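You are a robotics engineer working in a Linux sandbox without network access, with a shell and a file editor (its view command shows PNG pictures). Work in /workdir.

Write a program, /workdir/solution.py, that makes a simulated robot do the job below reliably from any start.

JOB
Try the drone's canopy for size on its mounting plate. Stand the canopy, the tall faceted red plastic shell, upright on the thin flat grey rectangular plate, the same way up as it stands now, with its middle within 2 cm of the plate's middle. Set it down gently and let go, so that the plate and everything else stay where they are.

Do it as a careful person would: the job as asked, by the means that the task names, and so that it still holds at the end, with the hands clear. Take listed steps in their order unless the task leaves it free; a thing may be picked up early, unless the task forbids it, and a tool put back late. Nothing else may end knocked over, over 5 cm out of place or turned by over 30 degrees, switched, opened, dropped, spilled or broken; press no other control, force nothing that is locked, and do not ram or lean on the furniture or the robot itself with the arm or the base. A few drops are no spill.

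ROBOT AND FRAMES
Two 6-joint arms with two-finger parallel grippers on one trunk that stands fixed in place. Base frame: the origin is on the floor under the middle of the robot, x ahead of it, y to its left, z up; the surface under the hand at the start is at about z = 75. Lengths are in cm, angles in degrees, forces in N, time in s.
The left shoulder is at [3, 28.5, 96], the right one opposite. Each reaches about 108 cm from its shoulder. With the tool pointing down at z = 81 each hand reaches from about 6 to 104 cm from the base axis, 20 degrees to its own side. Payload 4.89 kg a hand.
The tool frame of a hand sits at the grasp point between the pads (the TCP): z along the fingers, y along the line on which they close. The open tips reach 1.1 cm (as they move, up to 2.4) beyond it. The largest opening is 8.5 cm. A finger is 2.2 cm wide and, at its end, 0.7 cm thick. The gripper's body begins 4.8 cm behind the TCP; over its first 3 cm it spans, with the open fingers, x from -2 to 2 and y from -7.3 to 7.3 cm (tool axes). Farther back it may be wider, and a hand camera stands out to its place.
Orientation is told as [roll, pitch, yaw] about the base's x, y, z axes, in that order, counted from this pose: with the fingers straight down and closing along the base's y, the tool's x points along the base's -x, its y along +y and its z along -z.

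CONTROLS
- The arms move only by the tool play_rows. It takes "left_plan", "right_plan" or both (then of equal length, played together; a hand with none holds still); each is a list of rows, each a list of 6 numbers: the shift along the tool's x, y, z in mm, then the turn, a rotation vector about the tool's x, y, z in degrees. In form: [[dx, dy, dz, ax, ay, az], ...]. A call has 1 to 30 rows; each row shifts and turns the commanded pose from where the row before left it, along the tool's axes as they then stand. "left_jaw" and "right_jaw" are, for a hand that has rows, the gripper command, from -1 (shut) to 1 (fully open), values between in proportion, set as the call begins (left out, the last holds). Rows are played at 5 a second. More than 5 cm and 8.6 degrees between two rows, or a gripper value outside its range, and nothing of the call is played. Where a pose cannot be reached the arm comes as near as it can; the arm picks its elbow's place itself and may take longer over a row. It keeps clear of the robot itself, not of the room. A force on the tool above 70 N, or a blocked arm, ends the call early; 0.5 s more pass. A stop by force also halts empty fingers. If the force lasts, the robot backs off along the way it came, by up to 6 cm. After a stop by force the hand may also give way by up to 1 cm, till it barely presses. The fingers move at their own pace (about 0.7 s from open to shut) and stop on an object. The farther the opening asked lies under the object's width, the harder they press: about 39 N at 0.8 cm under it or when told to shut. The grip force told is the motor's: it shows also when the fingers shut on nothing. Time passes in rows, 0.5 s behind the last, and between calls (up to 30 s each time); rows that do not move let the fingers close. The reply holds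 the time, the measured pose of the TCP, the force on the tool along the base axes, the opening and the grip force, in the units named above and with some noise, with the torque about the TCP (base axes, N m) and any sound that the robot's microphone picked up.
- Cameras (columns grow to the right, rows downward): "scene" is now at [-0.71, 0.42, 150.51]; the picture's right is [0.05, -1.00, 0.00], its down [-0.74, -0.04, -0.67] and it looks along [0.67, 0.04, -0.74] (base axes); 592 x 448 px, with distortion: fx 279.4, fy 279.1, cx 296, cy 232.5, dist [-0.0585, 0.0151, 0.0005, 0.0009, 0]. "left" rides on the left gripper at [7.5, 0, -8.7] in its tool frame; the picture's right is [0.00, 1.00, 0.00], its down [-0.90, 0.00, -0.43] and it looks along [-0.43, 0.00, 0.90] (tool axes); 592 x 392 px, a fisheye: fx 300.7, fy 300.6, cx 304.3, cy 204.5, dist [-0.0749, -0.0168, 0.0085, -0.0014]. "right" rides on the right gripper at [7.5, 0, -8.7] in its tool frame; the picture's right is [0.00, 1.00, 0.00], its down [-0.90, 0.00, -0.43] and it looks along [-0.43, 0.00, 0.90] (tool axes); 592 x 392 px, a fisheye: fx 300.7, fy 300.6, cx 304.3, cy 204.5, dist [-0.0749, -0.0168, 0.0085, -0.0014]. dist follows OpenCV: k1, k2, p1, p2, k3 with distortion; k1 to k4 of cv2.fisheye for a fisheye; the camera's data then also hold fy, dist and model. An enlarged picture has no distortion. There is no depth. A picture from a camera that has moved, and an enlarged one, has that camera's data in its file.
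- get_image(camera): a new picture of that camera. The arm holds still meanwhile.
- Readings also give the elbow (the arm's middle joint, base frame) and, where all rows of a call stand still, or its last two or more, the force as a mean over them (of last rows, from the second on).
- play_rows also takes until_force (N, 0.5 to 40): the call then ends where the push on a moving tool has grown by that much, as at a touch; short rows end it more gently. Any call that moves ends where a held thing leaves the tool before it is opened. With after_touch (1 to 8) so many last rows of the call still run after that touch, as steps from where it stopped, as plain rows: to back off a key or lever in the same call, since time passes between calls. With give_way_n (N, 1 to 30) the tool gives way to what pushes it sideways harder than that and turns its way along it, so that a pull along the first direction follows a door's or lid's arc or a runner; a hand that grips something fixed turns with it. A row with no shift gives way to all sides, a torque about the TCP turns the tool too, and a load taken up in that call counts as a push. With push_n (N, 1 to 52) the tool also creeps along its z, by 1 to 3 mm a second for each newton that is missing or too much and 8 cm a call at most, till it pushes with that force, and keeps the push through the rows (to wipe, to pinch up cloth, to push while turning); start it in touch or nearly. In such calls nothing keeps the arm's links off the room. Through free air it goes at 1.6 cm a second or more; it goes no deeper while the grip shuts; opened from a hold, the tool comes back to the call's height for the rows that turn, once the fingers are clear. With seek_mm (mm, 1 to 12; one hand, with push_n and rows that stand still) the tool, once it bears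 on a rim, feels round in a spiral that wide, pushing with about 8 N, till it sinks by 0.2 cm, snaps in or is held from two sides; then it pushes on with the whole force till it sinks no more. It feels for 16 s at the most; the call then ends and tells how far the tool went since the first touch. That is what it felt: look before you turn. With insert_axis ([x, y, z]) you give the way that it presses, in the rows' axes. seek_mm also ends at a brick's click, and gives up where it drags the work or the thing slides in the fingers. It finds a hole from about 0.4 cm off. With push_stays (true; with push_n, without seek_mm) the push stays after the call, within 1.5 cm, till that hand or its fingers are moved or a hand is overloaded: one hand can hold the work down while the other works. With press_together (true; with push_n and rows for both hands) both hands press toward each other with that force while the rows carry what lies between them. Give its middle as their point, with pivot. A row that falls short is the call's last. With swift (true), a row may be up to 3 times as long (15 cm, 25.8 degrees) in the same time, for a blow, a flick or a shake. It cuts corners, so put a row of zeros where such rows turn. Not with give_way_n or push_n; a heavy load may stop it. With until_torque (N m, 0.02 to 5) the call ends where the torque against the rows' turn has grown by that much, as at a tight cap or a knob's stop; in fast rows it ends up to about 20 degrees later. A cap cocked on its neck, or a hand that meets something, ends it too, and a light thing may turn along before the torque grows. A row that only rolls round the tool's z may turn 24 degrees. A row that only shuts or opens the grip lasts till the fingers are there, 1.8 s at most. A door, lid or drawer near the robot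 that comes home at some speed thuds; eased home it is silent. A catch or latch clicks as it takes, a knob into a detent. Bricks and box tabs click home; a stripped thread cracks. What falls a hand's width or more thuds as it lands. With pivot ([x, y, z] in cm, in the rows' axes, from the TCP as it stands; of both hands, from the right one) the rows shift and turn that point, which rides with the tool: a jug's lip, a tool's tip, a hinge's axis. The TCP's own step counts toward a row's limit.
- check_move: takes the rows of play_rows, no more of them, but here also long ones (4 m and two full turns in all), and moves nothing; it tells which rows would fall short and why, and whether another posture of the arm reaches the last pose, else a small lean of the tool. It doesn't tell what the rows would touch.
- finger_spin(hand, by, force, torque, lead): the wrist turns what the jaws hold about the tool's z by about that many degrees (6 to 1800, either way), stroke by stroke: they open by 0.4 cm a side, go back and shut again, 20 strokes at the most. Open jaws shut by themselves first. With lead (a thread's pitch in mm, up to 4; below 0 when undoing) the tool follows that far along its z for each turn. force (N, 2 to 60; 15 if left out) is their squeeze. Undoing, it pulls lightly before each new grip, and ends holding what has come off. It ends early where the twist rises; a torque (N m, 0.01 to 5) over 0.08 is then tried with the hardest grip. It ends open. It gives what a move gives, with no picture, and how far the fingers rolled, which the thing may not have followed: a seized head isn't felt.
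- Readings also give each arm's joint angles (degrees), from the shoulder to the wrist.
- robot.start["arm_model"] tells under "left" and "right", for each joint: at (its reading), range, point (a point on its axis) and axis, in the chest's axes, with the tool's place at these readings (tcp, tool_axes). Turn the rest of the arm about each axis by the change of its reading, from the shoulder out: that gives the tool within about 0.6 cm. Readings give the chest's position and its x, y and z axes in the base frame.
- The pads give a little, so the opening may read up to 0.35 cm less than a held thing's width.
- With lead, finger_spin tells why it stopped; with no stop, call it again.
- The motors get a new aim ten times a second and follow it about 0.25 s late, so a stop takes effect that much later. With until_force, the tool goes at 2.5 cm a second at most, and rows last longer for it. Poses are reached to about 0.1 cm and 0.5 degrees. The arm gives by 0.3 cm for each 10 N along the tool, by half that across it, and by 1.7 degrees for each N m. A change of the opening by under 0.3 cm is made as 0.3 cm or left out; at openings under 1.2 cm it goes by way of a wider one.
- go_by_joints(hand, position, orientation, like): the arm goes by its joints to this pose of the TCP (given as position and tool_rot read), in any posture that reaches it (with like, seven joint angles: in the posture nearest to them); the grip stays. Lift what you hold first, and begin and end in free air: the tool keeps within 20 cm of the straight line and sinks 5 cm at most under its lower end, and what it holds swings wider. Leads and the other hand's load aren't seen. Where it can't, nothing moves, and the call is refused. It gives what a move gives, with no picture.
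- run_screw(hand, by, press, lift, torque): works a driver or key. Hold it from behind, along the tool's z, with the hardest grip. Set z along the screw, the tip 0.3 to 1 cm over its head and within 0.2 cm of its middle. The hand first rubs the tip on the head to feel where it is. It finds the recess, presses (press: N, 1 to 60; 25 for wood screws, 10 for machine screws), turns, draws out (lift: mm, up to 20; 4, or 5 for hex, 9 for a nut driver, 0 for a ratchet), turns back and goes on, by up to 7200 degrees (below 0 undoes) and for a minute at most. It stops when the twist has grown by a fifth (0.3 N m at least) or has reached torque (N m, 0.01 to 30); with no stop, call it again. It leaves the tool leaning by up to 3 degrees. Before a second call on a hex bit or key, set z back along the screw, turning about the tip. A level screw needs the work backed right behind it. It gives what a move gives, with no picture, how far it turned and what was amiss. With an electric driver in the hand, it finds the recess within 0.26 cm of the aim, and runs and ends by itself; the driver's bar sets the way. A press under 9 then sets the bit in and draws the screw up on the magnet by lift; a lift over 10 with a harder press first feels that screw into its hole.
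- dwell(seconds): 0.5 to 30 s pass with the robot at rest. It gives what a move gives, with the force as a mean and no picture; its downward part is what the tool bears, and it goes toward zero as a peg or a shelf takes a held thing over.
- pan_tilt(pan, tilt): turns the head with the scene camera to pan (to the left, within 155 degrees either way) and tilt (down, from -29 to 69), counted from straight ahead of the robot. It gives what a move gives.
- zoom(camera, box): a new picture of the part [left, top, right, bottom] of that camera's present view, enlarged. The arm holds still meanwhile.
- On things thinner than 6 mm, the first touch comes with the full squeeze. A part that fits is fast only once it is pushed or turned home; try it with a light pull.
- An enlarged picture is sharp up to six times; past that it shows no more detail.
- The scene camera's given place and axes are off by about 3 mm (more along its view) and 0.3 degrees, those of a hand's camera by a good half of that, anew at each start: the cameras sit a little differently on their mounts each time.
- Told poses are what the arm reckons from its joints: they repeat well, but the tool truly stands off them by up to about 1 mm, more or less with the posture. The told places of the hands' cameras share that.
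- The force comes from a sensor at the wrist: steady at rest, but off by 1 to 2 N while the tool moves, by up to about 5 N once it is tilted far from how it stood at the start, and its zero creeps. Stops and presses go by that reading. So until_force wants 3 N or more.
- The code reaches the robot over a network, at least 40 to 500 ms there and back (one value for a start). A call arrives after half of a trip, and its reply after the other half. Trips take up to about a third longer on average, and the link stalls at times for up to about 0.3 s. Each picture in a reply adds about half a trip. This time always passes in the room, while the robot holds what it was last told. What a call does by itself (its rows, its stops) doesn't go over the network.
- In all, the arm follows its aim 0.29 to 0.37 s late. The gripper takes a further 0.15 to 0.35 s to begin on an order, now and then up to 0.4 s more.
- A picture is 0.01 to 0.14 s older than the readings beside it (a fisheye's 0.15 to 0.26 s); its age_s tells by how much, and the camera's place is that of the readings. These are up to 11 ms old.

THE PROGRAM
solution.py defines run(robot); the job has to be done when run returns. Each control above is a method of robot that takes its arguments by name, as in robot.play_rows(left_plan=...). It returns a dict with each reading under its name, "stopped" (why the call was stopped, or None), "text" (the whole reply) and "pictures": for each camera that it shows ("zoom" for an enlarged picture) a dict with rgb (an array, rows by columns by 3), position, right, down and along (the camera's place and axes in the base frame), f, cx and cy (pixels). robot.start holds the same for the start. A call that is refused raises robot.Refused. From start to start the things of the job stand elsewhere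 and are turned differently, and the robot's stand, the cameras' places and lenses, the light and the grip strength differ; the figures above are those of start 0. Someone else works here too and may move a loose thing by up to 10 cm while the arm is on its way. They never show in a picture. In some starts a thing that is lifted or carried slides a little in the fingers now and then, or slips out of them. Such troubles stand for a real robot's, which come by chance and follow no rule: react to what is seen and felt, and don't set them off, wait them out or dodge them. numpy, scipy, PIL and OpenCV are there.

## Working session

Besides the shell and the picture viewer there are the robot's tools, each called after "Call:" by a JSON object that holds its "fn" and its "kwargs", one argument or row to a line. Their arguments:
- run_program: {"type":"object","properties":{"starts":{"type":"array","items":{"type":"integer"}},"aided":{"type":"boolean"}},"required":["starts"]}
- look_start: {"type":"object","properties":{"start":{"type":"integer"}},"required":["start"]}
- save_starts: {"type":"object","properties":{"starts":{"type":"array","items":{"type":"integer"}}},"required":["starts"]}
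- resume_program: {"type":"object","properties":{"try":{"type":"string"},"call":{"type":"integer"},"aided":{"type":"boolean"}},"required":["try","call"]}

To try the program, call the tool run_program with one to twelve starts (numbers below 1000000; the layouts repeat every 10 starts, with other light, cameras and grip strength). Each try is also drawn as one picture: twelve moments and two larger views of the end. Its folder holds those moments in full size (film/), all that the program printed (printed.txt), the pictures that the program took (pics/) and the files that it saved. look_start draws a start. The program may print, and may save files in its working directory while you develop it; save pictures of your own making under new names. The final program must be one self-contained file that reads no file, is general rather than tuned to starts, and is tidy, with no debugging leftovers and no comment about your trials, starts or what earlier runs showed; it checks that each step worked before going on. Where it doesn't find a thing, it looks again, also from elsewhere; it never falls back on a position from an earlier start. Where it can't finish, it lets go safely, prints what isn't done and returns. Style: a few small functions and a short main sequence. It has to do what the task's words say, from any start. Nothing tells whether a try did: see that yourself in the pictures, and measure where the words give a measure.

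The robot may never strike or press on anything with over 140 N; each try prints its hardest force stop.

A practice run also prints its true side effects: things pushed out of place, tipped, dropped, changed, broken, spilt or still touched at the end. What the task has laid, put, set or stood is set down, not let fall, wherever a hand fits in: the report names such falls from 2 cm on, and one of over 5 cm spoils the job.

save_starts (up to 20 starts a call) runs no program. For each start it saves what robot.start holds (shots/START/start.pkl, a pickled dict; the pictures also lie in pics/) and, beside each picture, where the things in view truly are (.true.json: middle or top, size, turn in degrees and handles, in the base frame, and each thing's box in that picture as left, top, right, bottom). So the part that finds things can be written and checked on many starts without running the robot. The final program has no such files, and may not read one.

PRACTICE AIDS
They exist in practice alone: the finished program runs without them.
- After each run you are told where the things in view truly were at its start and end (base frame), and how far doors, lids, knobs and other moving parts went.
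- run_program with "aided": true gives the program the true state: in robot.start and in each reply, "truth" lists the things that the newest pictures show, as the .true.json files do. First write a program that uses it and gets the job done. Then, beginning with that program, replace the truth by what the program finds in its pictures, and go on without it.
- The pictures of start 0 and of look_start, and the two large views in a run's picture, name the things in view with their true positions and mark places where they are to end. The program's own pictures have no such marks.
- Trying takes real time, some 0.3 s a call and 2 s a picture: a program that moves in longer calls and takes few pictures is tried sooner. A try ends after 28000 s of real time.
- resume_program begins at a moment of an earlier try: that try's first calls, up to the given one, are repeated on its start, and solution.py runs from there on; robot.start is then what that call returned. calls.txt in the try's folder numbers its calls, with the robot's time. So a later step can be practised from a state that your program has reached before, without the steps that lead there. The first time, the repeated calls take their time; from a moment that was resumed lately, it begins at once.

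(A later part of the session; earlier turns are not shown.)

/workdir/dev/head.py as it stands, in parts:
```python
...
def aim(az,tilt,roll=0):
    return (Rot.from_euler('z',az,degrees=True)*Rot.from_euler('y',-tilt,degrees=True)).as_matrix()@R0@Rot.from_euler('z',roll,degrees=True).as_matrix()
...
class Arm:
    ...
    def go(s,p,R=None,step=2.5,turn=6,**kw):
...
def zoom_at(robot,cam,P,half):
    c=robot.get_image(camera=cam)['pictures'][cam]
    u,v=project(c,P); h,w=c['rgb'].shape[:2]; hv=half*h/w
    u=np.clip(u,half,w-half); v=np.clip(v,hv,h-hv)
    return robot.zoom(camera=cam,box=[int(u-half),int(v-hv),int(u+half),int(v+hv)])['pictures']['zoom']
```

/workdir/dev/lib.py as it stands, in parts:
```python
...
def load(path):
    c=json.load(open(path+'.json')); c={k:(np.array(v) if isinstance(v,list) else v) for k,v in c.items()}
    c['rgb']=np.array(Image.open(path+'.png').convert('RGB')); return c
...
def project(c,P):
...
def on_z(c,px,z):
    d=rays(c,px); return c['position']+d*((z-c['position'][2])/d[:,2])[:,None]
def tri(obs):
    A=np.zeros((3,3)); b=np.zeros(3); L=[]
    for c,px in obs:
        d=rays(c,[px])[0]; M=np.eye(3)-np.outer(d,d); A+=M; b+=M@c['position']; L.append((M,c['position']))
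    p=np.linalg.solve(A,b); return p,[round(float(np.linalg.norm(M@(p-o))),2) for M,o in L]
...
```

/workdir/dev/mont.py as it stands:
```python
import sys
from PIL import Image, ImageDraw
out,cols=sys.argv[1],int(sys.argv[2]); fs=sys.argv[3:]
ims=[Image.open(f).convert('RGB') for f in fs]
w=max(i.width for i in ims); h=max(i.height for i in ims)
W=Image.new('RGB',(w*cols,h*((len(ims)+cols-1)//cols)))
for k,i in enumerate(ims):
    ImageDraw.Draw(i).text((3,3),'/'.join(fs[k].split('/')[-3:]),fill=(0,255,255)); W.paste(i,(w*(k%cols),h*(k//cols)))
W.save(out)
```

Call:
{"fn": "run_program", "kwargs": {
  "starts": [0]
}}

```text
start 0: the program ran to its end; ended at 26 s after 24 calls; force stops 0; side effects: none; picture: runs/005_start0/film.png
truly, at the start (base frame, cm): red printed canopy middle [96.2, -8.4, 79.7], turned -90.0 degrees; grey mounting plate middle [87.9, -10.2, 75.6], turned -142.0 degrees; motor bell middle [63.6, 32.1, 92.5], turned to 0.0 degrees (shut 0.0, open 360.0); iron cord middle [60.0, -36.3, 75.4]; motor bell middle [63.6, -2.0, 92.5], turned to 0.0 degrees (shut 0.0, open 360.0); soldering station power button middle [75.7, -51.2, 81.4], slid to -0.0 (shut 0.0, open 0.2); spare radio receiver middle [62.0, 0.6, 76.3], turned -63.0 degrees; temperature dial middle [74.9, -50.4, 77.6], turned to -60.0 degrees (shut -60.0, open 60.0); red battery lead middle [71.7, 16.4, 78.5]; black battery lead middle [71.5, 16.7, 78.3]; soldering station middle [81.6, -48.0, 79.4], turned -90.0 degrees; long-nose pliers middle [64.5, 29.4, 75.9], turned -85.0 degrees; flight battery's amber socket middle [71.2, 21.0, 76.6], turned -28.0 degrees; quadcopter's amber plug middle [71.8, 22.2, 76.7], turned -28.0 degrees; pliers handle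 middle [66.2, 31.0, 75.9], turned to -0.0 degrees (shut 0.0, open 35.0); black power lead middle [72.7, 24.8, 78.1]
truly, at the end (base frame, cm): red printed canopy middle [96.2, -8.4, 79.7], turned -90.0 degrees; grey mounting plate middle [87.9, -10.2, 75.6], turned -142.0 degrees; motor bell middle [63.6, -2.0, 92.5], turned to 0.0 degrees (shut 0.0, open 360.0); red propeller nut middle [63.6, 32.1, 94.7], turned -90.0 degrees; motor bell middle [63.6, 32.1, 92.5], turned to 0.0 degrees (shut 0.0, open 360.0); red propeller nut middle [96.4, -2.0, 94.7], turned -90.0 degrees; motor bell middle [96.4, -2.0, 92.5], turned to 0.0 degrees (shut 0.0, open 360.0); quadcopter middle [80.0, 16.4, 83.9], turned -90.0 degrees; yellow screwdriver middle [78.4, -3.3, 76.2], turned 9.0 degrees; spare radio receiver middle [62.0, 0.6, 76.3], turned -63.0 degrees; screwdriver bit middle [76.2, -8.1, 75.7], turned 85.0 degrees; red battery lead middle [71.7, 16.4, 78.5]; black battery lead middle [71.5, 16.7, 78.3]; long steel screw middle [85.4, -2.7, 75.7], turned -46.0 degrees; long steel screw middle [85.4, -4.0, 75.7], turned -44.0 degrees; long steel screw middle [85.4, -3.4, 75.7], turned -45.0 degrees
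truly, parts that move: motor bell turns from 0 (shut) to 360 (open) degrees: 0 at the start, 0 to 0 on the way, 0 at the end; motor bell turns from 0 (shut) to 360 (open) degrees: 0 at the start, 0 to 0 on the way, 0 at the end; soldering station power button slides from 0 (shut) to 2 (open) mm: -0 at the start, -0 to -0 on the way, -0 at the end; temperature dial turns from -60 (shut) to 60 (open) degrees: -60 at the start, -60 to -60 on the way, -60 at the end; pliers handle turns from 0 (shut) to 35 (open) degrees: -0 at the start, -0 to -0 on the way, -0 at the end; motor bell turns from 0 (shut) to 360 (open) degrees: 0 at the start, 0 to 0 on the way, 0 at the end; 9 mm tubing box lid turns from 0 (shut) to 115 (open) degrees: -0 at the start, -0 to -0 on the way, -0 at the end; 9 mm box's right catch turns from 0 (shut) to 80 (open) degrees: -0 at the start, -0 to -0 on the way, -0 at the end
go [ 64.8 -37.8 102.2] err [-0.02 -0.01  0.  ] 0.0 F [0.0, -0.2, -0.3] gap 8.51 0.0 t 1.4 []
go [ 65. -37. 102.] err [ 0.   -0.01  0.08] 0.2 F [-0.1, -0.2, 0.2] gap 8.51 0.1 t 6.8 []
go [ 88. -22.  96.] err [ 0.    0.02 -0.03] 0.4 F [-0.1, 0.0, -0.1] gap 8.51 0.1 t 10.1 []
go [101. -22.  91.] err [-0.03 -0.01  0.09] 0.4 F [-0.6, -0.2, 0.2] gap 8.51 0.0 t 12.1 []
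go [105. -20.  91.] err [-0.06  0.01 -0.01] 0.3 F [-0.3, 0.4, -0.3] gap 8.51 0.0 t 14.0 []
go [106. -12.  91.] err [-0.04 -0.04 -0.01] 0.3 F [-0.8, 0.4, 0.1] gap 8.51 0.1 t 16.2 []
go [106. -12.  99.] err [-0.11 -0.01  0.02] 0.4 F [-0.3, 0.4, -0.1] gap 8.51 0.0 t 18.4 []
go [103.   -2.   99.5] err [-0.06  0.04  0.01] 0.1 F [-0.4, 0.6, 0.0] gap 8.51 0.2 t 20.7 []
go [ 88.   2. 100.] err [-0.06 -0.03 -0.03] 0.2 F [-0.7, 0.4, 0.2] gap 8.51 0.0 t 23.5 []
go [ 78.  -3. 100.] err [-0.04  0.03 -0.03] 0.1 F [-0.4, 0.7, 0.2] gap 8.51 0.1 t 25.8 []
```

```bash
cd /workdir; ls runs/005_start0/pics | grep png | tr '\n' ' '; python3 dev/mont.py pics/m2.png 3 $(ls runs/005_start0/pics/*zoom.png | sed -n '1,3p;5,7p')
```

```text
000_left.png 000_right.png 000_scene.png 007_right.png 008_zoom.png 010_right.png 011_zoom.png 013_right.png 014_zoom.png 017_right.png 018_zoom.png 020_right.png 021_zoom.png 024_right.png 025_zoom.png 027_right.png 028_zoom.png 
```

View /workdir/pics/m2.png

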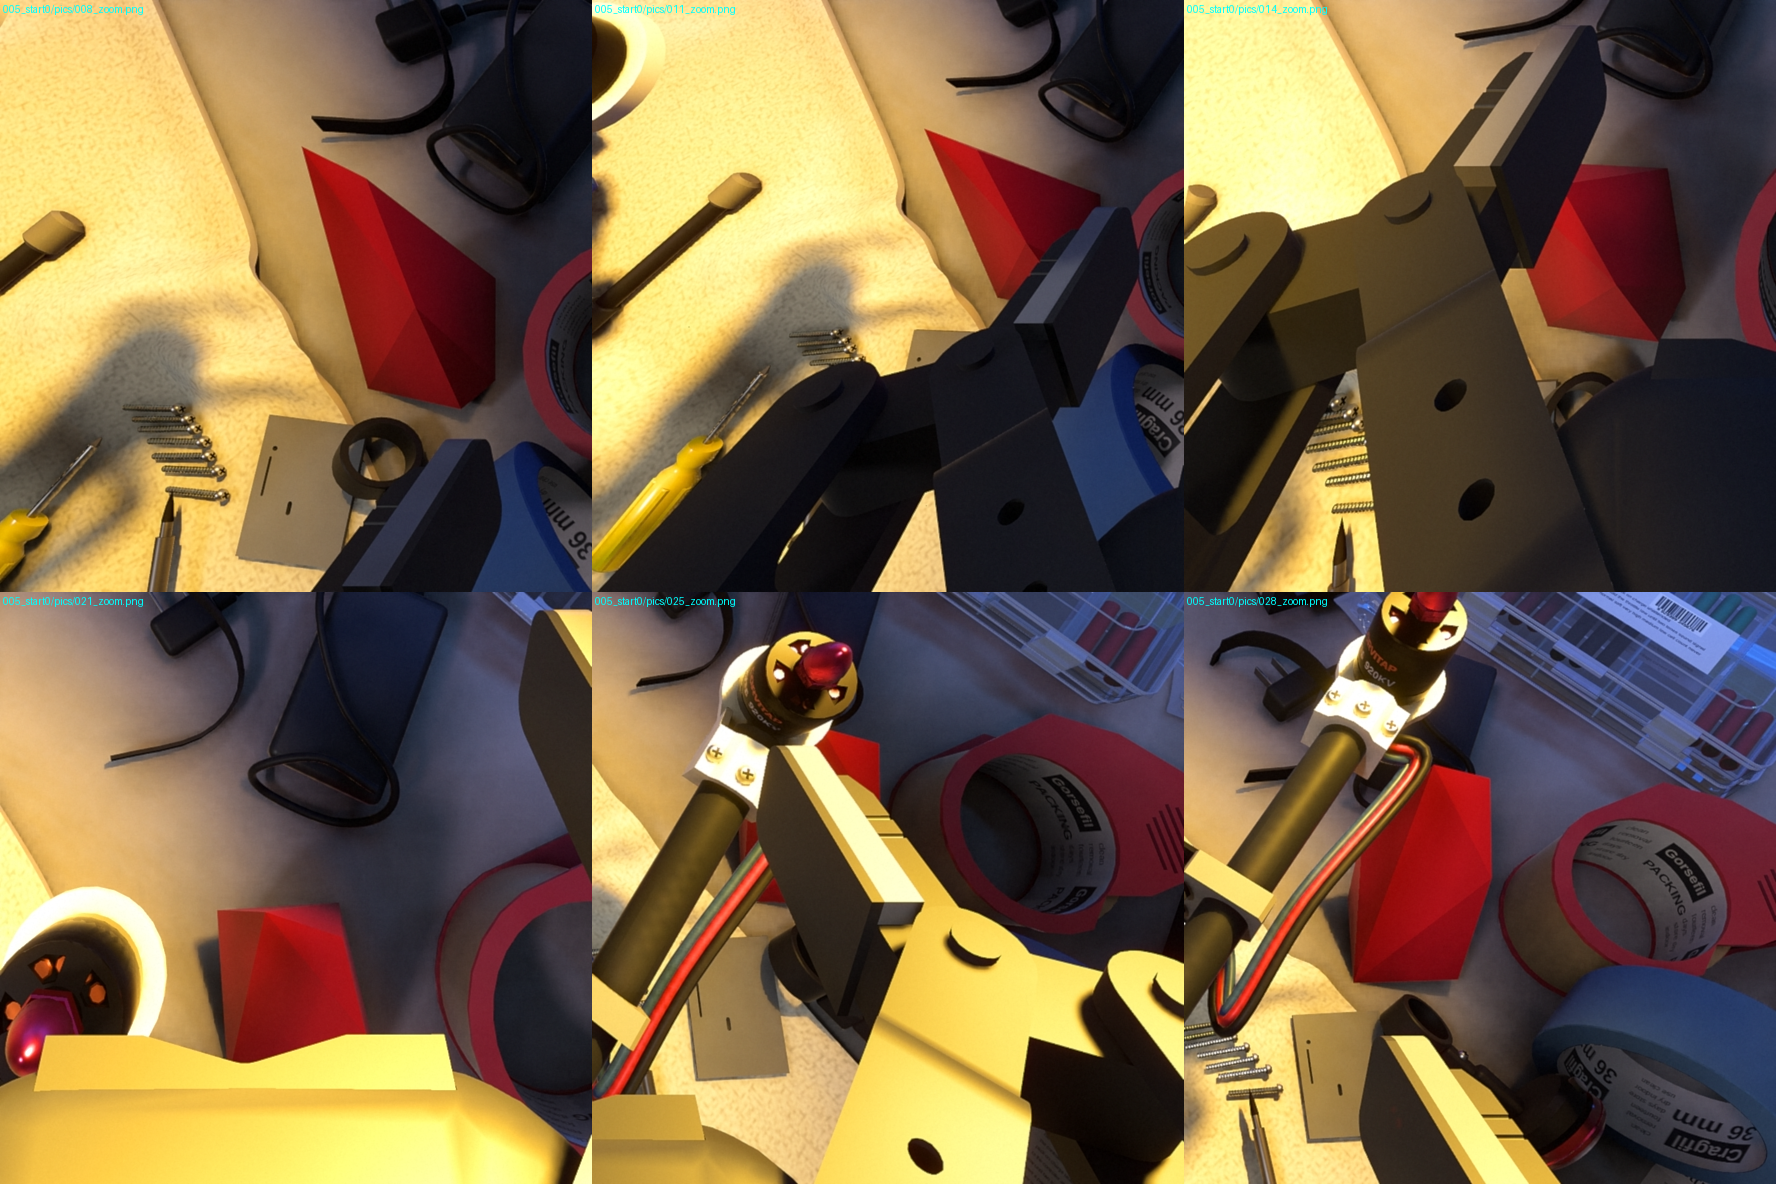

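```bash
cd /workdir/dev; cat > t4.py <<'E'
from lib import *
np.set_printoptions(suppress=True,precision=2,linewidth=150)
d='../runs/004_start0/pics/'; e='../runs/005_start0/pics/'
V={d+'006':((0,0),dict(A=(288,156),B=(346,184),C=(346,326),D=(240,257),E=(224,455),F=(328,465),G=(342,446))),
d+'010':((592,0),dict(A=(884,127),B=(958,161),C=(957,309),D=(823,201),E=(803,411),F=(934,432))),
d+'013':((1184,0),dict(A=(1479,110),B=(1557,147),C=(1569,289),D=(1436,164),E=(1424,372),F=(1558,400),G=(1583,361))),
d+'016':((0,592),dict(A=(361,715),B=(414,781),C=(378,912),D=(320,751),E=(237,933),F=(338,1014),G=(382,990),H=(430,868))),
d+'020':((592,592),dict(A=(855,718),B=(929,736),C=(943,868),D=(790,801),E=(792,1003),F=(922,999))),
d+'023':((1184,592),dict(A=(1496,702),B=(1559,726),C=(1562,877),D=(1453,805),E=(1413,1034),F=(1543,1049),G=(1570,1035))),
e+'008':((0,0),dict(A=(302,147),B=(368,179),C=(414,308),E=(368,388),F=(461,408),G=(494,374),H=(495,277))),
e+'011':((592,0),dict(A=(925,129),B=(980,153),H=(1099,194))),
e+'014':((1184,0),dict(H=(1668,169),G=(1684,289),F=(1656,340),E=(1548,326))),
e+'021':((0,592),dict(H=(339,903),D=(218,910))),
e+'028':((1184,592),dict(A=(1433,767),B=(1491,777),C=(1491,879),E=(1355,982),F=(1459,979),I=(1350,890))),
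}
cams={k:load(k+'_zoom') for k in V}
P={}
for n in list('ABCDEFGH'):
    obs=[(cams[k],np.array(v[1][n])-v[0]) for k,v in V.items() if n in v[1]]
    p,er=tri(obs); print(n,p,er); P[n]=p
sc=load('../runs/003_start0/pics/001_zoom')
off=np.mean([project(sc,P[n])-(np.array(u)+[250,100])/2 for n,u in dict(A=(224,127),B=(288,118),E=(294,459),F=(411,396),C=(358,226)).items()],0); print(off)
c=cams[e+'028']
print('I',tri([(sc,(np.array([217,398])+[250,100])/2+off),(c,np.array((1350,890))-(1184,592))]))
print(on_z(sc,[(np.array([217,398])+[250,100])/2+off],75.3), on_z(c,[np.array((1350,890))-(1184,592)],75.3))
a=cv2.resize(c['rgb'][150:420,130:350],None,fx=3,fy=3,interpolation=cv2.INTER_CUBIC)
b=cv2.resize(sc['rgb'][90:300,190:360],(656,810),interpolation=cv2.INTER_CUBIC)
Image.fromarray((255*(np.hstack([a,b])/255.)**.7).astype(np.uint8)).save('../pics/t.png')
E
python3 t4.py
```

```text
A [99.09 -5.33 84.75] [0.14, 0.03, 0.0, 0.06, 0.04, 0.09, 0.04, 0.06, 0.1]
B [99.87 -7.62 84.76] [0.12, 0.06, 0.01, 0.09, 0.03, 0.06, 0.01, 0.15, 0.07]
C [ 97.66 -10.34  81.71] [0.14, 0.03, 0.07, 0.06, 0.05, 0.15, 0.08, 0.03]
D [97.59 -4.44 80.37] [0.07, 0.06, 0.03, 0.1, 0.1, 0.18, 0.01]
E [92.42 -8.44 75.4 ] [0.08, 0.05, 0.02, 0.08, 0.05, 0.12, 0.03, 0.06, 0.02]
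F [ 95.14 -12.52  76.56] [0.06, 0.11, 0.0, 0.06, 0.07, 0.14, 0.05, 0.14, 0.01]
G [ 96.78 -12.18  75.46] [0.08, 0.06, 0.1, 0.14, 0.24, 0.09]
H [99.96 -8.67 75.63] [0.04, 0.04, 0.03, 0.03, 0.05]
[-12.07 -10.46]
I (array([97.57, -5.82, 74.13]), [0.02, 0.02])
[[96.07 -5.75 75.3 ]] [[96.94 -5.72 75.3 ]]
```

View /workdir/pics/t.png

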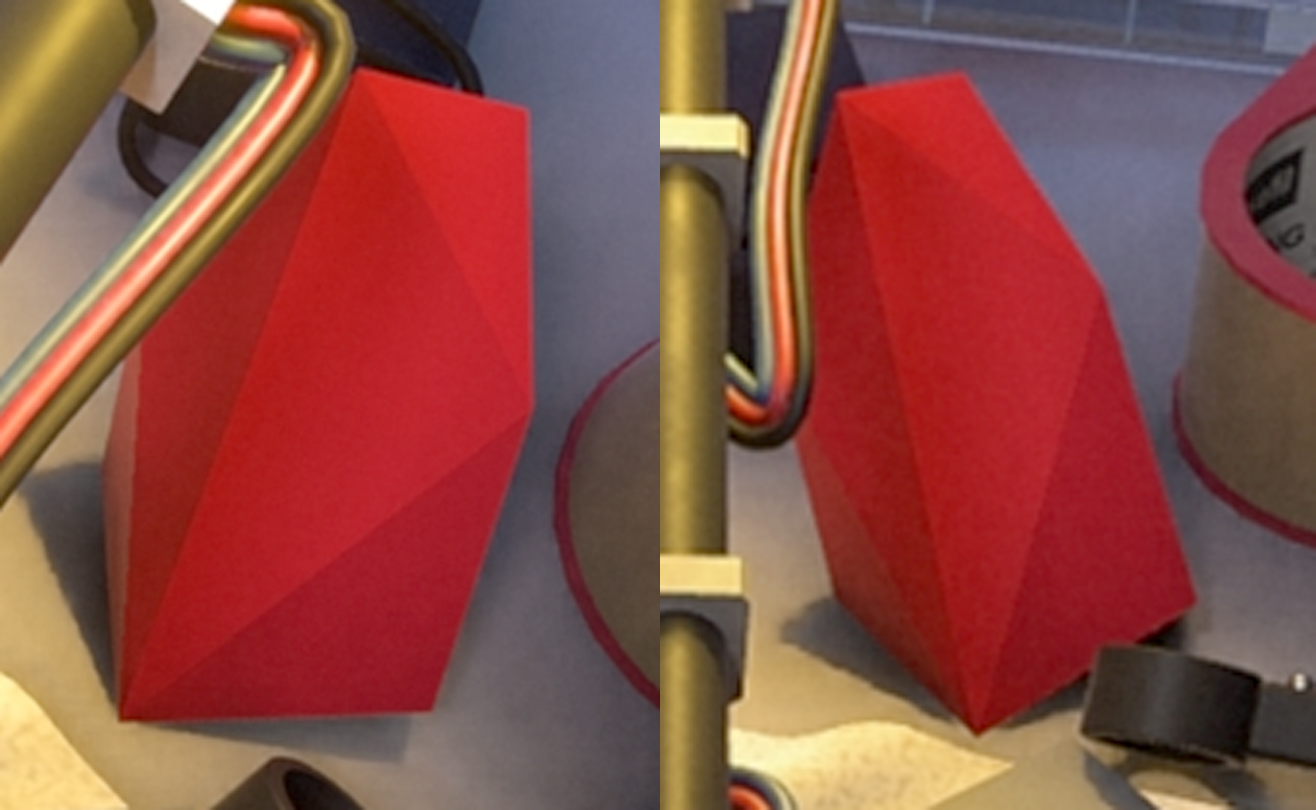

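```bash
cd /workdir/dev; cat > t5.py <<'E'
exec(open('t4.py').read().split("print('I'")[0].replace("print(n,p,er);",""))
from scipy.spatial import ConvexHull
p,er=tri([(sc,np.array([234.8,245])+off),(c,np.array((164.3,306.7)))]); print(p,er)
print(on_z(sc,[np.array([234.8,245])+off],75.4), on_z(c,[(164.3,306.7)],75.4))
P['I']=np.array([96.2,-5.8,75.4])
N=list(P); X=np.array([P[n] for n in N])-[0,0,.4]; h=ConvexHull(X)
for s,q in zip(h.simplices,h.equations):
    a=np.linalg.norm(np.cross(X[s[1]]-X[s[0]],X[s[2]]-X[s[0]]))/2
    print(''.join(N[i] for i in sorted(s)),q[:3],'az %.0f el %.0f area %.1f'%(np.degrees(np.arctan2(q[1],q[0])),np.degrees(np.arcsin(q[2])),a),X[s].mean(0))
o=X.mean(0); vol=np.array([abs(np.linalg.det(X[s]-o))/6 for s in h.simplices]); cen=np.array([(X[s].sum(0)+o)/4 for s in h.simplices])
print(vol.sum(),vol@cen/vol.sum(),(X.min(0)+X.max(0))/2, np.ptp(X,axis=0))
c=cams[d+'016']; print(on_z(c,[(175,1032-592),(278,1032-592),(228,984-592)],77.7))
c=cams[e+'008']; print(on_z(c,[(268,415),(237,555),(345,567)],76.0))
E
python3 t5.py
```

```text
[-12.07 -10.46]
[96.35 -5.86 75.45] [0.03, 0.03]
[[96.41 -5.84 75.4 ]] [[96.38 -5.89 75.4 ]]
DEI [-0.57  0.82 -0.06] az 125 el -4 area 11.5 [95.4  -6.23 76.66]
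DHI [ 0.58  0.73 -0.36] az 52 el -21 area 12.6 [97.91 -6.3  76.73]
ADE [-0.76  0.53  0.37] az 145 el 22 area 14.4 [96.37 -6.07 79.77]
ADH [ 0.78  0.6  -0.15] az 38 el -8 area 14.5 [98.88 -6.15 79.85]
ABH [ 0.95  0.32 -0.03] az 19 el -2 area 11.1 [99.64 -7.21 81.31]
BGH [ 0.74 -0.67  0.08] az -42 el 5 area 21.6 [98.87 -9.49 78.22]
EFG [-0.41 -0.49 -0.77] az -130 el -50 area 5.0 [ 94.78 -11.05  75.41]
EGI [ 0.01 -0.01 -1.  ] az -59 el -89 area 12.8 [95.13 -8.81 75.02]
GHI [ 0.06 -0.   -1.  ] az -5 el -87 area 11.2 [97.65 -8.88 75.1 ]
BCG [ 0.71 -0.69  0.1 ] az -44 el 6 area 8.0 [ 98.11 -10.05  80.25]
CFG [ 0.34 -0.91  0.22] az -70 el 13 area 6.1 [ 96.53 -11.68  77.51]
CEF [-0.77 -0.36  0.53] az -155 el 32 area 15.3 [ 95.07 -10.43  77.49]
ACE [-0.78 -0.15  0.61] az -169 el 37 area 23.9 [96.39 -8.04 80.22]
ABC [-0.68 -0.23  0.7 ] az -162 el 44 area 5.2 [98.88 -7.76 83.34]
140.4022905991184 [97.09 -8.26 78.12] [96.19 -8.48 79.68] [7.53 8.08 9.36]
[[ 89.95 -11.31  77.7 ]
 [ 93.19 -12.49  77.7 ]
 [ 92.07 -10.41  77.7 ]]
[[ 88.71  -6.51  76.  ]
 [ 84.11 -10.3   76.  ]
 [ 87.07 -13.92  76.  ]]
```

```bash
cd /workdir
cat dev/head.py > solution.py; cat >> solution.py <<'E'
def tr(r,name):
    for t in r.get('truth',[]):
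        if name in t['name']: return t
def say(tag,robot,cam='right'):
    r=robot.get_image(camera=cam); c,p=tr(r,'canopy'),tr(r,'grey mounting')
    print(tag,c and (c['centre'],c['yaw'],c['tilt']),p and (p['centre'],p['yaw'])); return c,p
def run(robot):
    import builtins
    log=[]; pr=builtins.print
    builtins.print=lambda *a:log.append(' '.join(map(str,a)))
    try: job(robot)
    finally:
        builtins.print=pr
        open('log.txt','w').write('\n'.join(log))
def job(robot):
    a=Arm(robot); c,p=tr(robot.start,'canopy'),tr(robot.start,'grey mounting')
    C=np.array(c['centre']); zoom_at(robot,'scene',C,50)
    a.go([*a.p[:2],103])
    a.go([65,-32,103],aim(45,10,180))
    u=np.array([.707,.707,0]); v=np.array([-.707,.707,0])
    for s,t in [(-16,-5),(-9,-6),(-5,-1),(-10,0),(-9,5),(-15,3)]:
        a.go([*(C+s*u+t*v)[:2],99],aim(45,35,180)); c2,p2=say('survey',robot); c=c2 or c; p=p2 or p
    for k in range(3):
        C=np.array(c['centre']); yaw=c['yaw']+90; Z=Rot.from_euler('z',yaw,degrees=True)
        g=C+Z.apply([1.53,1.07,0.1]); R=aim(44+yaw,45,180)
        pre=g-R[:,2]*9
        a.go([*pre[:2],99],R,right_jaw=0.75); a.go(pre,R,until_force=10)
        c2,p2=say('pre',robot); c=c2 or c; p=p2 or p
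        if np.linalg.norm(c['centre']-C)<.5: break
    zoom_at(robot,'scene',C,80)
    a.go(g,step=1,until_force=5); say('at',robot)
    a.r=robot.play_rows(right_plan=[[0]*6]*6,right_jaw=-1); print(a.r['right_finger_gap'],a.r['right_force']); say('shut',robot)
    a.go(g+[0,0,3],step=1,until_force=8); c2,p2=say('up',robot); p=p2 or p
    zoom_at(robot,'scene',C,50)
    T=np.array(p['centre'])+[-.9,.5,0]; d=T-C; d[2]=0
    a.go(g+d+[0,0,3],step=1,until_force=8); say('over',robot)
    zoom_at(robot,'scene',T,50)
    a.go(g+d+[0,0,.3],step=.2,until_force=3); say('down',robot)
    a.r=robot.play_rows(right_plan=[[0]*6]*5,right_jaw=0.65); say('open',robot)
    a.go(a.p-R[:,2]*9,step=1,until_force=8); say('back',robot)
    a.go([*a.p[:2],99]); say('end',robot)
E
```

```text
(no output)
```

Call:
{"fn": "run_program", "kwargs": {
  "starts": [0],
  "aided": true
}}

```text
start 0: the program ran to its end; ended at 59 s after 41 calls; force stops 0; side effects: none; picture: runs/006_start0/film.png
truly, at the start (base frame, cm): red printed canopy middle [96.2, -8.4, 79.7], turned -90.0 degrees; grey mounting plate middle [87.9, -10.2, 75.6], turned -142.0 degrees; motor bell middle [63.6, 32.1, 92.5], turned to 0.0 degrees (shut 0.0, open 360.0); iron cord middle [60.0, -36.3, 75.4]; motor bell middle [63.6, -2.0, 92.5], turned to 0.0 degrees (shut 0.0, open 360.0); soldering station power button middle [75.7, -51.2, 81.4], slid to -0.0 (shut 0.0, open 0.2); spare radio receiver middle [62.0, 0.6, 76.3], turned -63.0 degrees; temperature dial middle [74.9, -50.4, 77.6], turned to -60.0 degrees (shut -60.0, open 60.0); red battery lead middle [71.7, 16.4, 78.5]; black battery lead middle [71.5, 16.7, 78.3]; soldering station middle [81.6, -48.0, 79.4], turned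 -90.0 degrees; long-nose pliers middle [64.5, 29.4, 75.9], turned -85.0 degrees; flight battery's amber socket middle [71.2, 21.0, 76.6], turned -28.0 degrees; quadcopter's amber plug middle [71.8, 22.2, 76.7], turned -28.0 degrees; pliers handle middle [66.2, 31.0, 75.9], turned to -0.0 degrees (shut 0.0, open 35.0); black power lead middle [72.7, 24.8, 78.1]
truly, at the end (base frame, cm): red printed canopy middle [87.0, -9.8, 80.4], turned -90.0 degrees; grey mounting plate middle [87.9, -10.2, 75.6], turned -143.0 degrees; red propeller nut middle [96.4, -2.0, 94.7], turned -90.0 degrees; motor bell middle [96.4, -2.0, 92.5], turned to 0.0 degrees (shut 0.0, open 360.0); motor bell middle [63.6, 32.1, 92.5], turned to 0.0 degrees (shut 0.0, open 360.0); red propeller nut middle [63.6, -2.0, 94.7], turned -90.0 degrees; motor bell middle [63.6, -2.0, 92.5], turned to 0.0 degrees (shut 0.0, open 360.0); blue painter's tape middle [94.6, -21.0, 80.0], turned -98.0 degrees; red tail light middle [91.2, -15.3, 77.2], turned -110.0 degrees; long steel screw middle [84.6, -7.0, 75.7], turned -50.0 degrees; spare radio receiver middle [62.0, 0.6, 76.3], turned -63.0 degrees; soldering iron middle [77.0, -13.8, 76.3], turned -136.0 degrees; long steel screw middle [85.1, -6.1, 75.7], turned -47.0 degrees; long steel screw middle [85.1, -5.3, 75.7], turned -44.0 degrees; long steel screw middle [85.3, -4.7, 75.7], turned -45.0 degrees; screwdriver bit middle [76.2, -8.1, 75.7], turned 85.0 degrees
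truly, parts that move: motor bell turns from 0 (shut) to 360 (open) degrees: 0 at the start, 0 to 0 on the way, 0 at the end; motor bell turns from 0 (shut) to 360 (open) degrees: 0 at the start, 0 to 0 on the way, 0 at the end; soldering station power button slides from 0 (shut) to 2 (open) mm: -0 at the start, -0 to -0 on the way, -0 at the end; temperature dial turns from -60 (shut) to 60 (open) degrees: -60 at the start, -60 to -60 on the way, -60 at the end; pliers handle turns from 0 (shut) to 35 (open) degrees: -0 at the start, -0 to -0 on the way, -0 at the end; tail light button slides from 0 (shut) to 2 (open) mm: -0 at the start, -0 to -0 on the way, -0 at the end; motor bell turns from 0 (shut) to 360 (open) degrees: 0 at the start, 0 to 0 on the way, 0 at the end; motor bell turns from 0 (shut) to 360 (open) degrees: 0 at the start, 0 to 0 on the way, 0 at the end
```

```bash
cd /workdir; ls runs/006_start0; find . -name log.txt; cat runs/006_start0/log.txt; ls runs/006_start0/pics | grep png | tr '\n' ' '
```

```text
calls.txt
film
film.png
log.txt
pics
printed.txt
solution.py
./runs/006_start0/log.txt
go [ 64.8 -37.8 103. ] err [ 0.   -0.02 -0.01] 0.1 F [0.1, 0.0, -0.1] gap 8.51 0.0 t 1.9 []
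go [ 65. -32. 103.] err [0.05 0.   0.06] 0.2 F [-0.4, 0.0, 0.0] gap 8.51 0.1 t 7.3 []
go [ 88.4 -23.2  99. ] err [-0.1   0.09  0.02] 0.4 F [-0.7, -0.3, 0.3] gap 8.51 0.0 t 10.3 []
survey ([96.2, -8.4, 79.7], -90.0, 0) ([87.9, -10.2, 75.6], -142.0)
go [ 94.1 -19.   99. ] err [-0.07 -0.09  0.02] 0.3 F [-0.4, 0.5, 0.1] gap 8.51 0.0 t 12.9 []
survey ([96.2, -8.4, 79.7], -90.0, 0) ([87.9, -10.2, 75.6], -142.0)
go [ 93.4 -12.6  99. ] err [-0.01 -0.04 -0.01] 0.4 F [-0.4, 0.1, 0.1] gap 8.51 0.0 t 14.7 []
survey ([96.2, -8.4, 79.7], -90.0, 0) ([87.9, -10.2, 75.6], -142.0)
go [ 89.1 -15.5  99. ] err [-0.08 -0.01  0.02] 0.3 F [-0.4, 0.4, -0.1] gap 8.51 0.1 t 17.3 []
survey ([96.2, -8.4, 79.7], -90.0, 0) ([87.9, -10.2, 75.6], -142.0)
go [ 86.3 -11.2  99. ] err [-0.08  0.02 -0.02] 0.4 F [0.1, -0.1, 0.3] gap 8.51 0.0 t 18.9 []
survey ([96.2, -8.4, 79.7], -90.0, 0) ([87.9, -10.2, 75.6], -142.0)
go [ 83.5 -16.9  99. ] err [-0.06  0.    0.02] 0.2 F [-0.2, 0.6, 0.2] gap 8.51 0.0 t 20.6 []
survey ([96.2, -8.4, 79.7], -90.0, 0) ([87.9, -10.2, 75.6], -142.0)
go [ 93.2 -11.8  99. ] err [-0.03  0.04  0.04] 0.3 F [-0.8, 0.2, -0.3] gap 7.45 0.1 t 22.9 []
go [ 93.2 -11.8  86.2] err [-0.09  0.    0.04] 0.3 F [-0.4, 0.1, 0.8] gap 7.45 0.1 t 28.8 []
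pre ([96.2, -8.4, 79.7], -90.0, 0) ([87.9, -10.2, 75.6], -142.0)
go [97.7 -7.3 79.8] err [-0.03  0.   -0.02] 0.3 F [-0.6, 0.3, 0.3] gap 7.45 0.1 t 34.0 []
at ([96.2, -8.4, 79.7], -90.0, 0) ([87.9, -10.2, 75.6], -142.0)
4.71 [-0.7, 0.3, 0.2]
shut ([96.3, -8.5, 79.7], -90.0, 0) ([87.9, -10.2, 75.6], -142.0)
go [97.7 -7.3 82.8] err [-0.05  0.02  0.03] 0.3 F [-0.6, 0.3, -0.6] gap 4.71 38.6 t 39.2 []
up ([96.2, -8.5, 82.7], -90.0, 0) ([87.9, -10.2, 75.6], -142.0)
go [88.5 -8.6 82.8] err [-0.05 -0.03  0.09] 0.3 F [-0.1, 0.5, -0.2] gap 4.71 38.2 t 44.5 []
over ([87.0, -9.8, 82.7], -90.0, 0) ([87.8, -10.2, 75.6], -141.0)
STOP stopped in row 14 (right hand): the force on the tool changed by as much as was asked; the commanded pose now lies on the row's line, as far along as the tool got
go [88.5 -8.6 80.1] err [-0.03 -0.02  0.36] 0.3 F [-0.8, 0.4, 2.3] gap 4.71 38.2 t 49.0 []
down ([87.0, -9.8, 80.3], -90.0, 0) ([87.9, -10.2, 75.5], -143.0)
open ([87.0, -9.8, 80.4], -90.0, 1) ([87.9, -10.2, 75.6], -143.0)
go [ 83.9 -13.1  86.8] err [-0.08  0.08 -0.03] 0.1 F [-0.4, 0.1, -0.2] gap 7.03 0.0 t 56.1 []
back ([87.0, -9.8, 80.4], -90.0, 1) ([87.9, -10.2, 75.6], -143.0)
go [ 83.9 -13.1  99. ] err [-0.08  0.04  0.  ] 0.1 F [-0.4, 0.4, 0.1] gap 7.03 0.0 t 58.2 []
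end ([87.0, -9.8, 80.4], -90.0, 1) ([87.9, -10.2, 75.6], -143.0)000_left.png 000_right.png 000_scene.png 001_scene.png 002_zoom.png 007_right.png 010_right.png 012_right.png 014_right.png 017_right.png 019_right.png 023_right.png 024_scene.png 025_zoom.png 027_right.png 030_right.png 032_right.png 033_scene.png 034_zoom.png 036_right.png 038_scene.png 039_zoom.png 041_right.png 044_right.png 046_right.png 049_right.png 
```

```bash
cd /workdir; d=runs/006_start0/pics; python3 dev/mont.py pics/m2.png 3 $d/025_zoom.png $d/034_zoom.png $d/039_zoom.png $d/030_right.png $d/036_right.png $d/046_right.png
```

```text
(no output)
```

View /workdir/pics/m2.png

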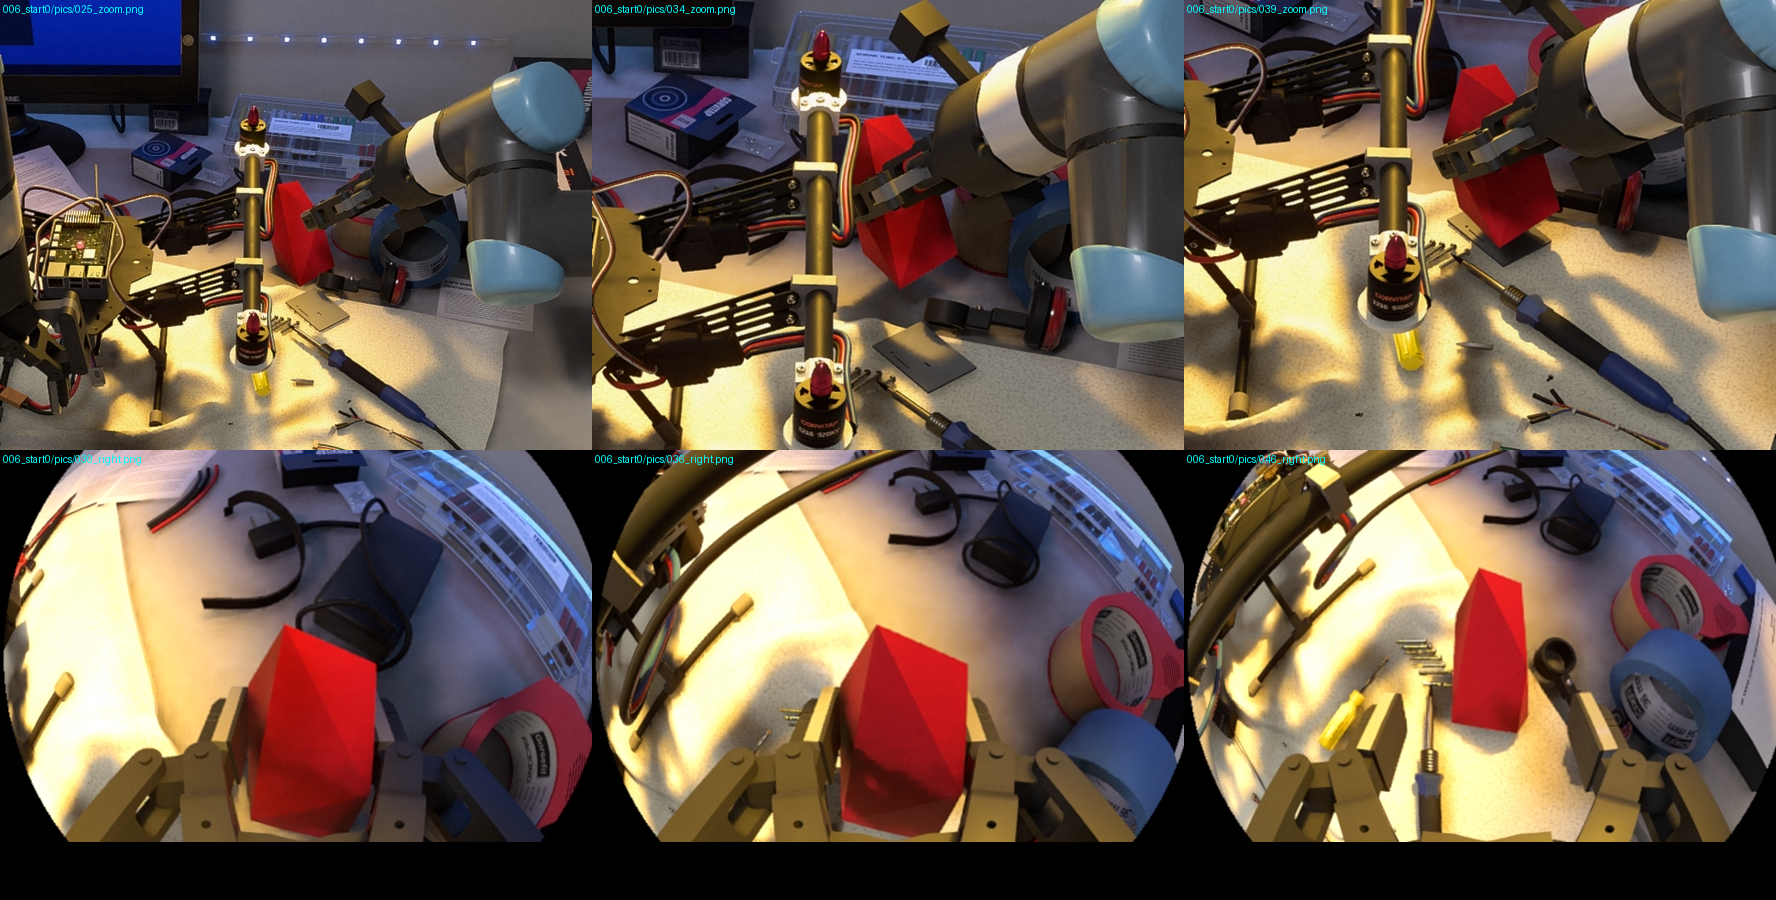

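```bash
cd /workdir/dev; cat > st.py <<'E'
from lib import *
import time
from scipy import ndimage as ndi
np.set_printoptions(suppress=True,precision=2,linewidth=150)
F=280.; N=520
def usable(c):
    h,w=c['rgb'].shape[:2]; v,u=np.mgrid[:h,:w]; du=abs(u-c['cx']); dv=v-c['cy']
    return (np.hypot(du,dv)<0.93*c['f'])&~((dv>0.12*c['f'])&(du>0.26*c['f']))&(dv<0.55*c['f'])
def level(c):
    """picture as a camera looking straight down would see it; rows = x, cols = y"""
    g=(np.mgrid[:N,:N].transpose(1,2,0)-N/2)/F
    uv=project(c,c['position']+np.dstack([g,-np.ones((N,N))])).astype(np.float32)
    im=cv2.remap(c['rgb'],uv,None,cv2.INTER_CUBIC); ok=cv2.remap(usable(c).astype(np.uint8),uv,None,cv2.INTER_NEAREST)
    return im,ok
def feat(im):
    g=np.log(cv2.GaussianBlur(im.astype(np.float32),(0,0),.7)+25)
    return g-cv2.GaussianBlur(g,(0,0),2.5)
def sweep(cams,views,ref,zs):
    o=cams[ref]['position']; f0,ok0=views[ref]; W=(5,5); one=np.ones((1,3),np.float32)
    dot=lambda a,b:cv2.blur(cv2.transform(a*b,one),W)
    e0=dot(f0,f0); S=[]
    for z in zs:
        sc=[]
        for k,(c,(f,ok)) in enumerate(zip(cams,views)):
            if k==ref: continue
            p=c['position']; s=(o[2]-z)/(p[2]-z); t=N/2*(1-s)+F*(o-p)[:2]/(p[2]-z)
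            M=np.array([[s,0,t[1]],[0,s,t[0]]]); fl=cv2.WARP_INVERSE_MAP
            w=cv2.warpAffine(f,M,(N,N),flags=fl|cv2.INTER_LINEAR); m=cv2.warpAffine(ok,M,(N,N),flags=fl)
            sc.append(m*dot(f0,w)/np.sqrt((e0+3e-4)*(dot(w,w)+3e-4)))
        S.append(np.sort(sc,0)[-3:].mean(0))
    S=np.array(S); k=S.argmax(0); best=S.max(0)
    rival=np.where(abs(np.arange(len(zs))[:,None,None]-k)>5,S,0).max(0)
    good=(best>.7)&(rival<best-.1)&(ok0>0)
    return np.where(good,zs[k],np.nan)
def cloud(cams,refs):
    views=[(feat(im),ok) for im,ok in map(level,cams)]; zs=np.arange(74,98,.25); out=[]
    for r in refs:
        Z=sweep(cams,views,r,zs); i,j=np.nonzero(np.isfinite(Z)); z=Z[i,j]; o=cams[r]['position']
        out.append(np.c_[o[:2]+(np.c_[i,j]-N/2)/F*(o[2]-z)[:,None],z])
    return out
def show(P,name,x0=72,y0=-32):
    im=np.zeros((800,800,3),np.uint8); P=P[np.argsort(P[:,2])]
    col=cv2.applyColorMap(np.clip((P[:,2]-74)/22*255,0,255).astype(np.uint8)[:,None],cv2.COLORMAP_TURBO)[:,0,::-1]
    i=(799-(P[:,0]-x0)*20).astype(int); j=(799-(P[:,1]-y0)*20).astype(int); k=(i>=0)&(i<799)&(j>=0)&(j<799)
    for a in (0,1):
        for b in (0,1): im[i[k]+a,j[k]+b]=col[k]
    return im
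if __name__=='__main__':
    cams=[load(f'../runs/006_start0/pics/{n:03d}_right') for n in (7,10,12,14,17,19)]
    t=time.time(); out=cloud(cams,range(6)); print(time.time()-t,[len(o) for o in out])
    from scipy.spatial import cKDTree
    P=np.vstack(out); votes=sum(cKDTree(o).query(P,distance_upper_bound=.3)[0]<1 for o in out)
    np.save('cloud0.npy',P[votes>=3])
    Image.fromarray(np.hstack([show(P,''),show(P[votes>=3],'')])).save('../pics/t.png')
E
python3 st.py
```

```text
17.866063594818115 [42788, 49410, 45205, 51942, 49165, 45414]
```

View /workdir/pics/t.png

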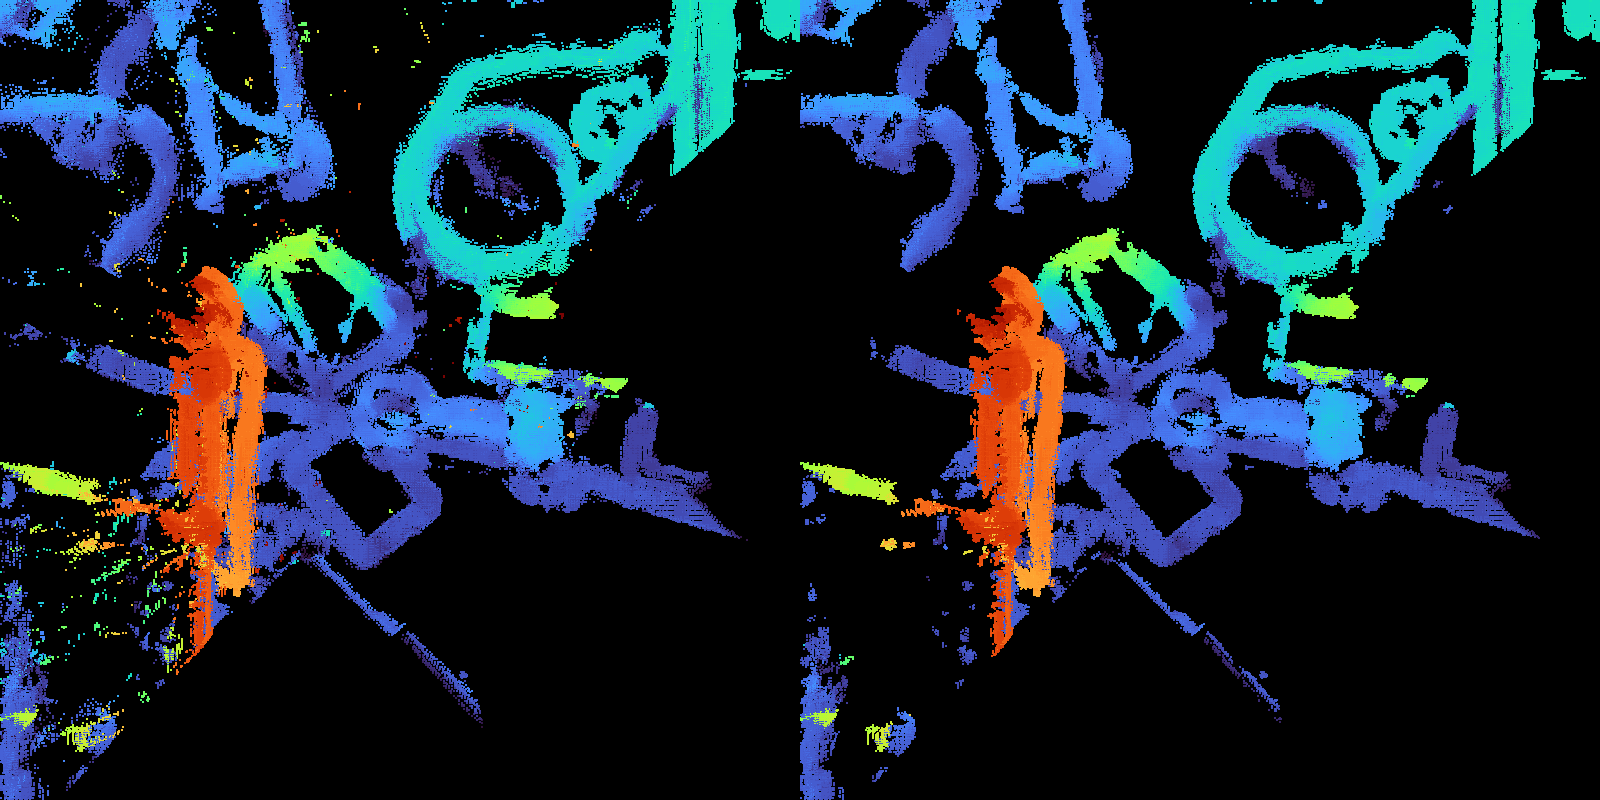

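```bash
cd /workdir; sed -i 's/R=aim(44+yaw,45,180)/R=aim(46+yaw,52,180)/; s/\[0,0,3\]/[0,0,3.8]/g; s/for s,t in \[(-16,-5),(-9,-6),(-5,-1),(-10,0),(-9,5),(-15,3)\]/for s,t in [(-26,-4),(-19,-9),(-11,-9),(-6,-2),(-10,4),(-17,0),(-22,6)]/' solution.py; cp solution.py dev/aided1.py; grep -n "for s,t\|3.8\|52" solution.py | cut -c1-120
```

```text
63:    for s,t in [(-26,-4),(-19,-9),(-11,-9),(-6,-2),(-10,4),(-17,0),(-22,6)]:
67:        g=C+Z.apply([1.53,1.07,0.1]); R=aim(46+yaw,52,180)
75:    a.go(g+[0,0,3.8],step=1,until_force=8); c2,p2=say('up',robot); p=p2 or p
78:    a.go(g+d+[0,0,3.8],step=1,until_force=8); say('over',robot)
```

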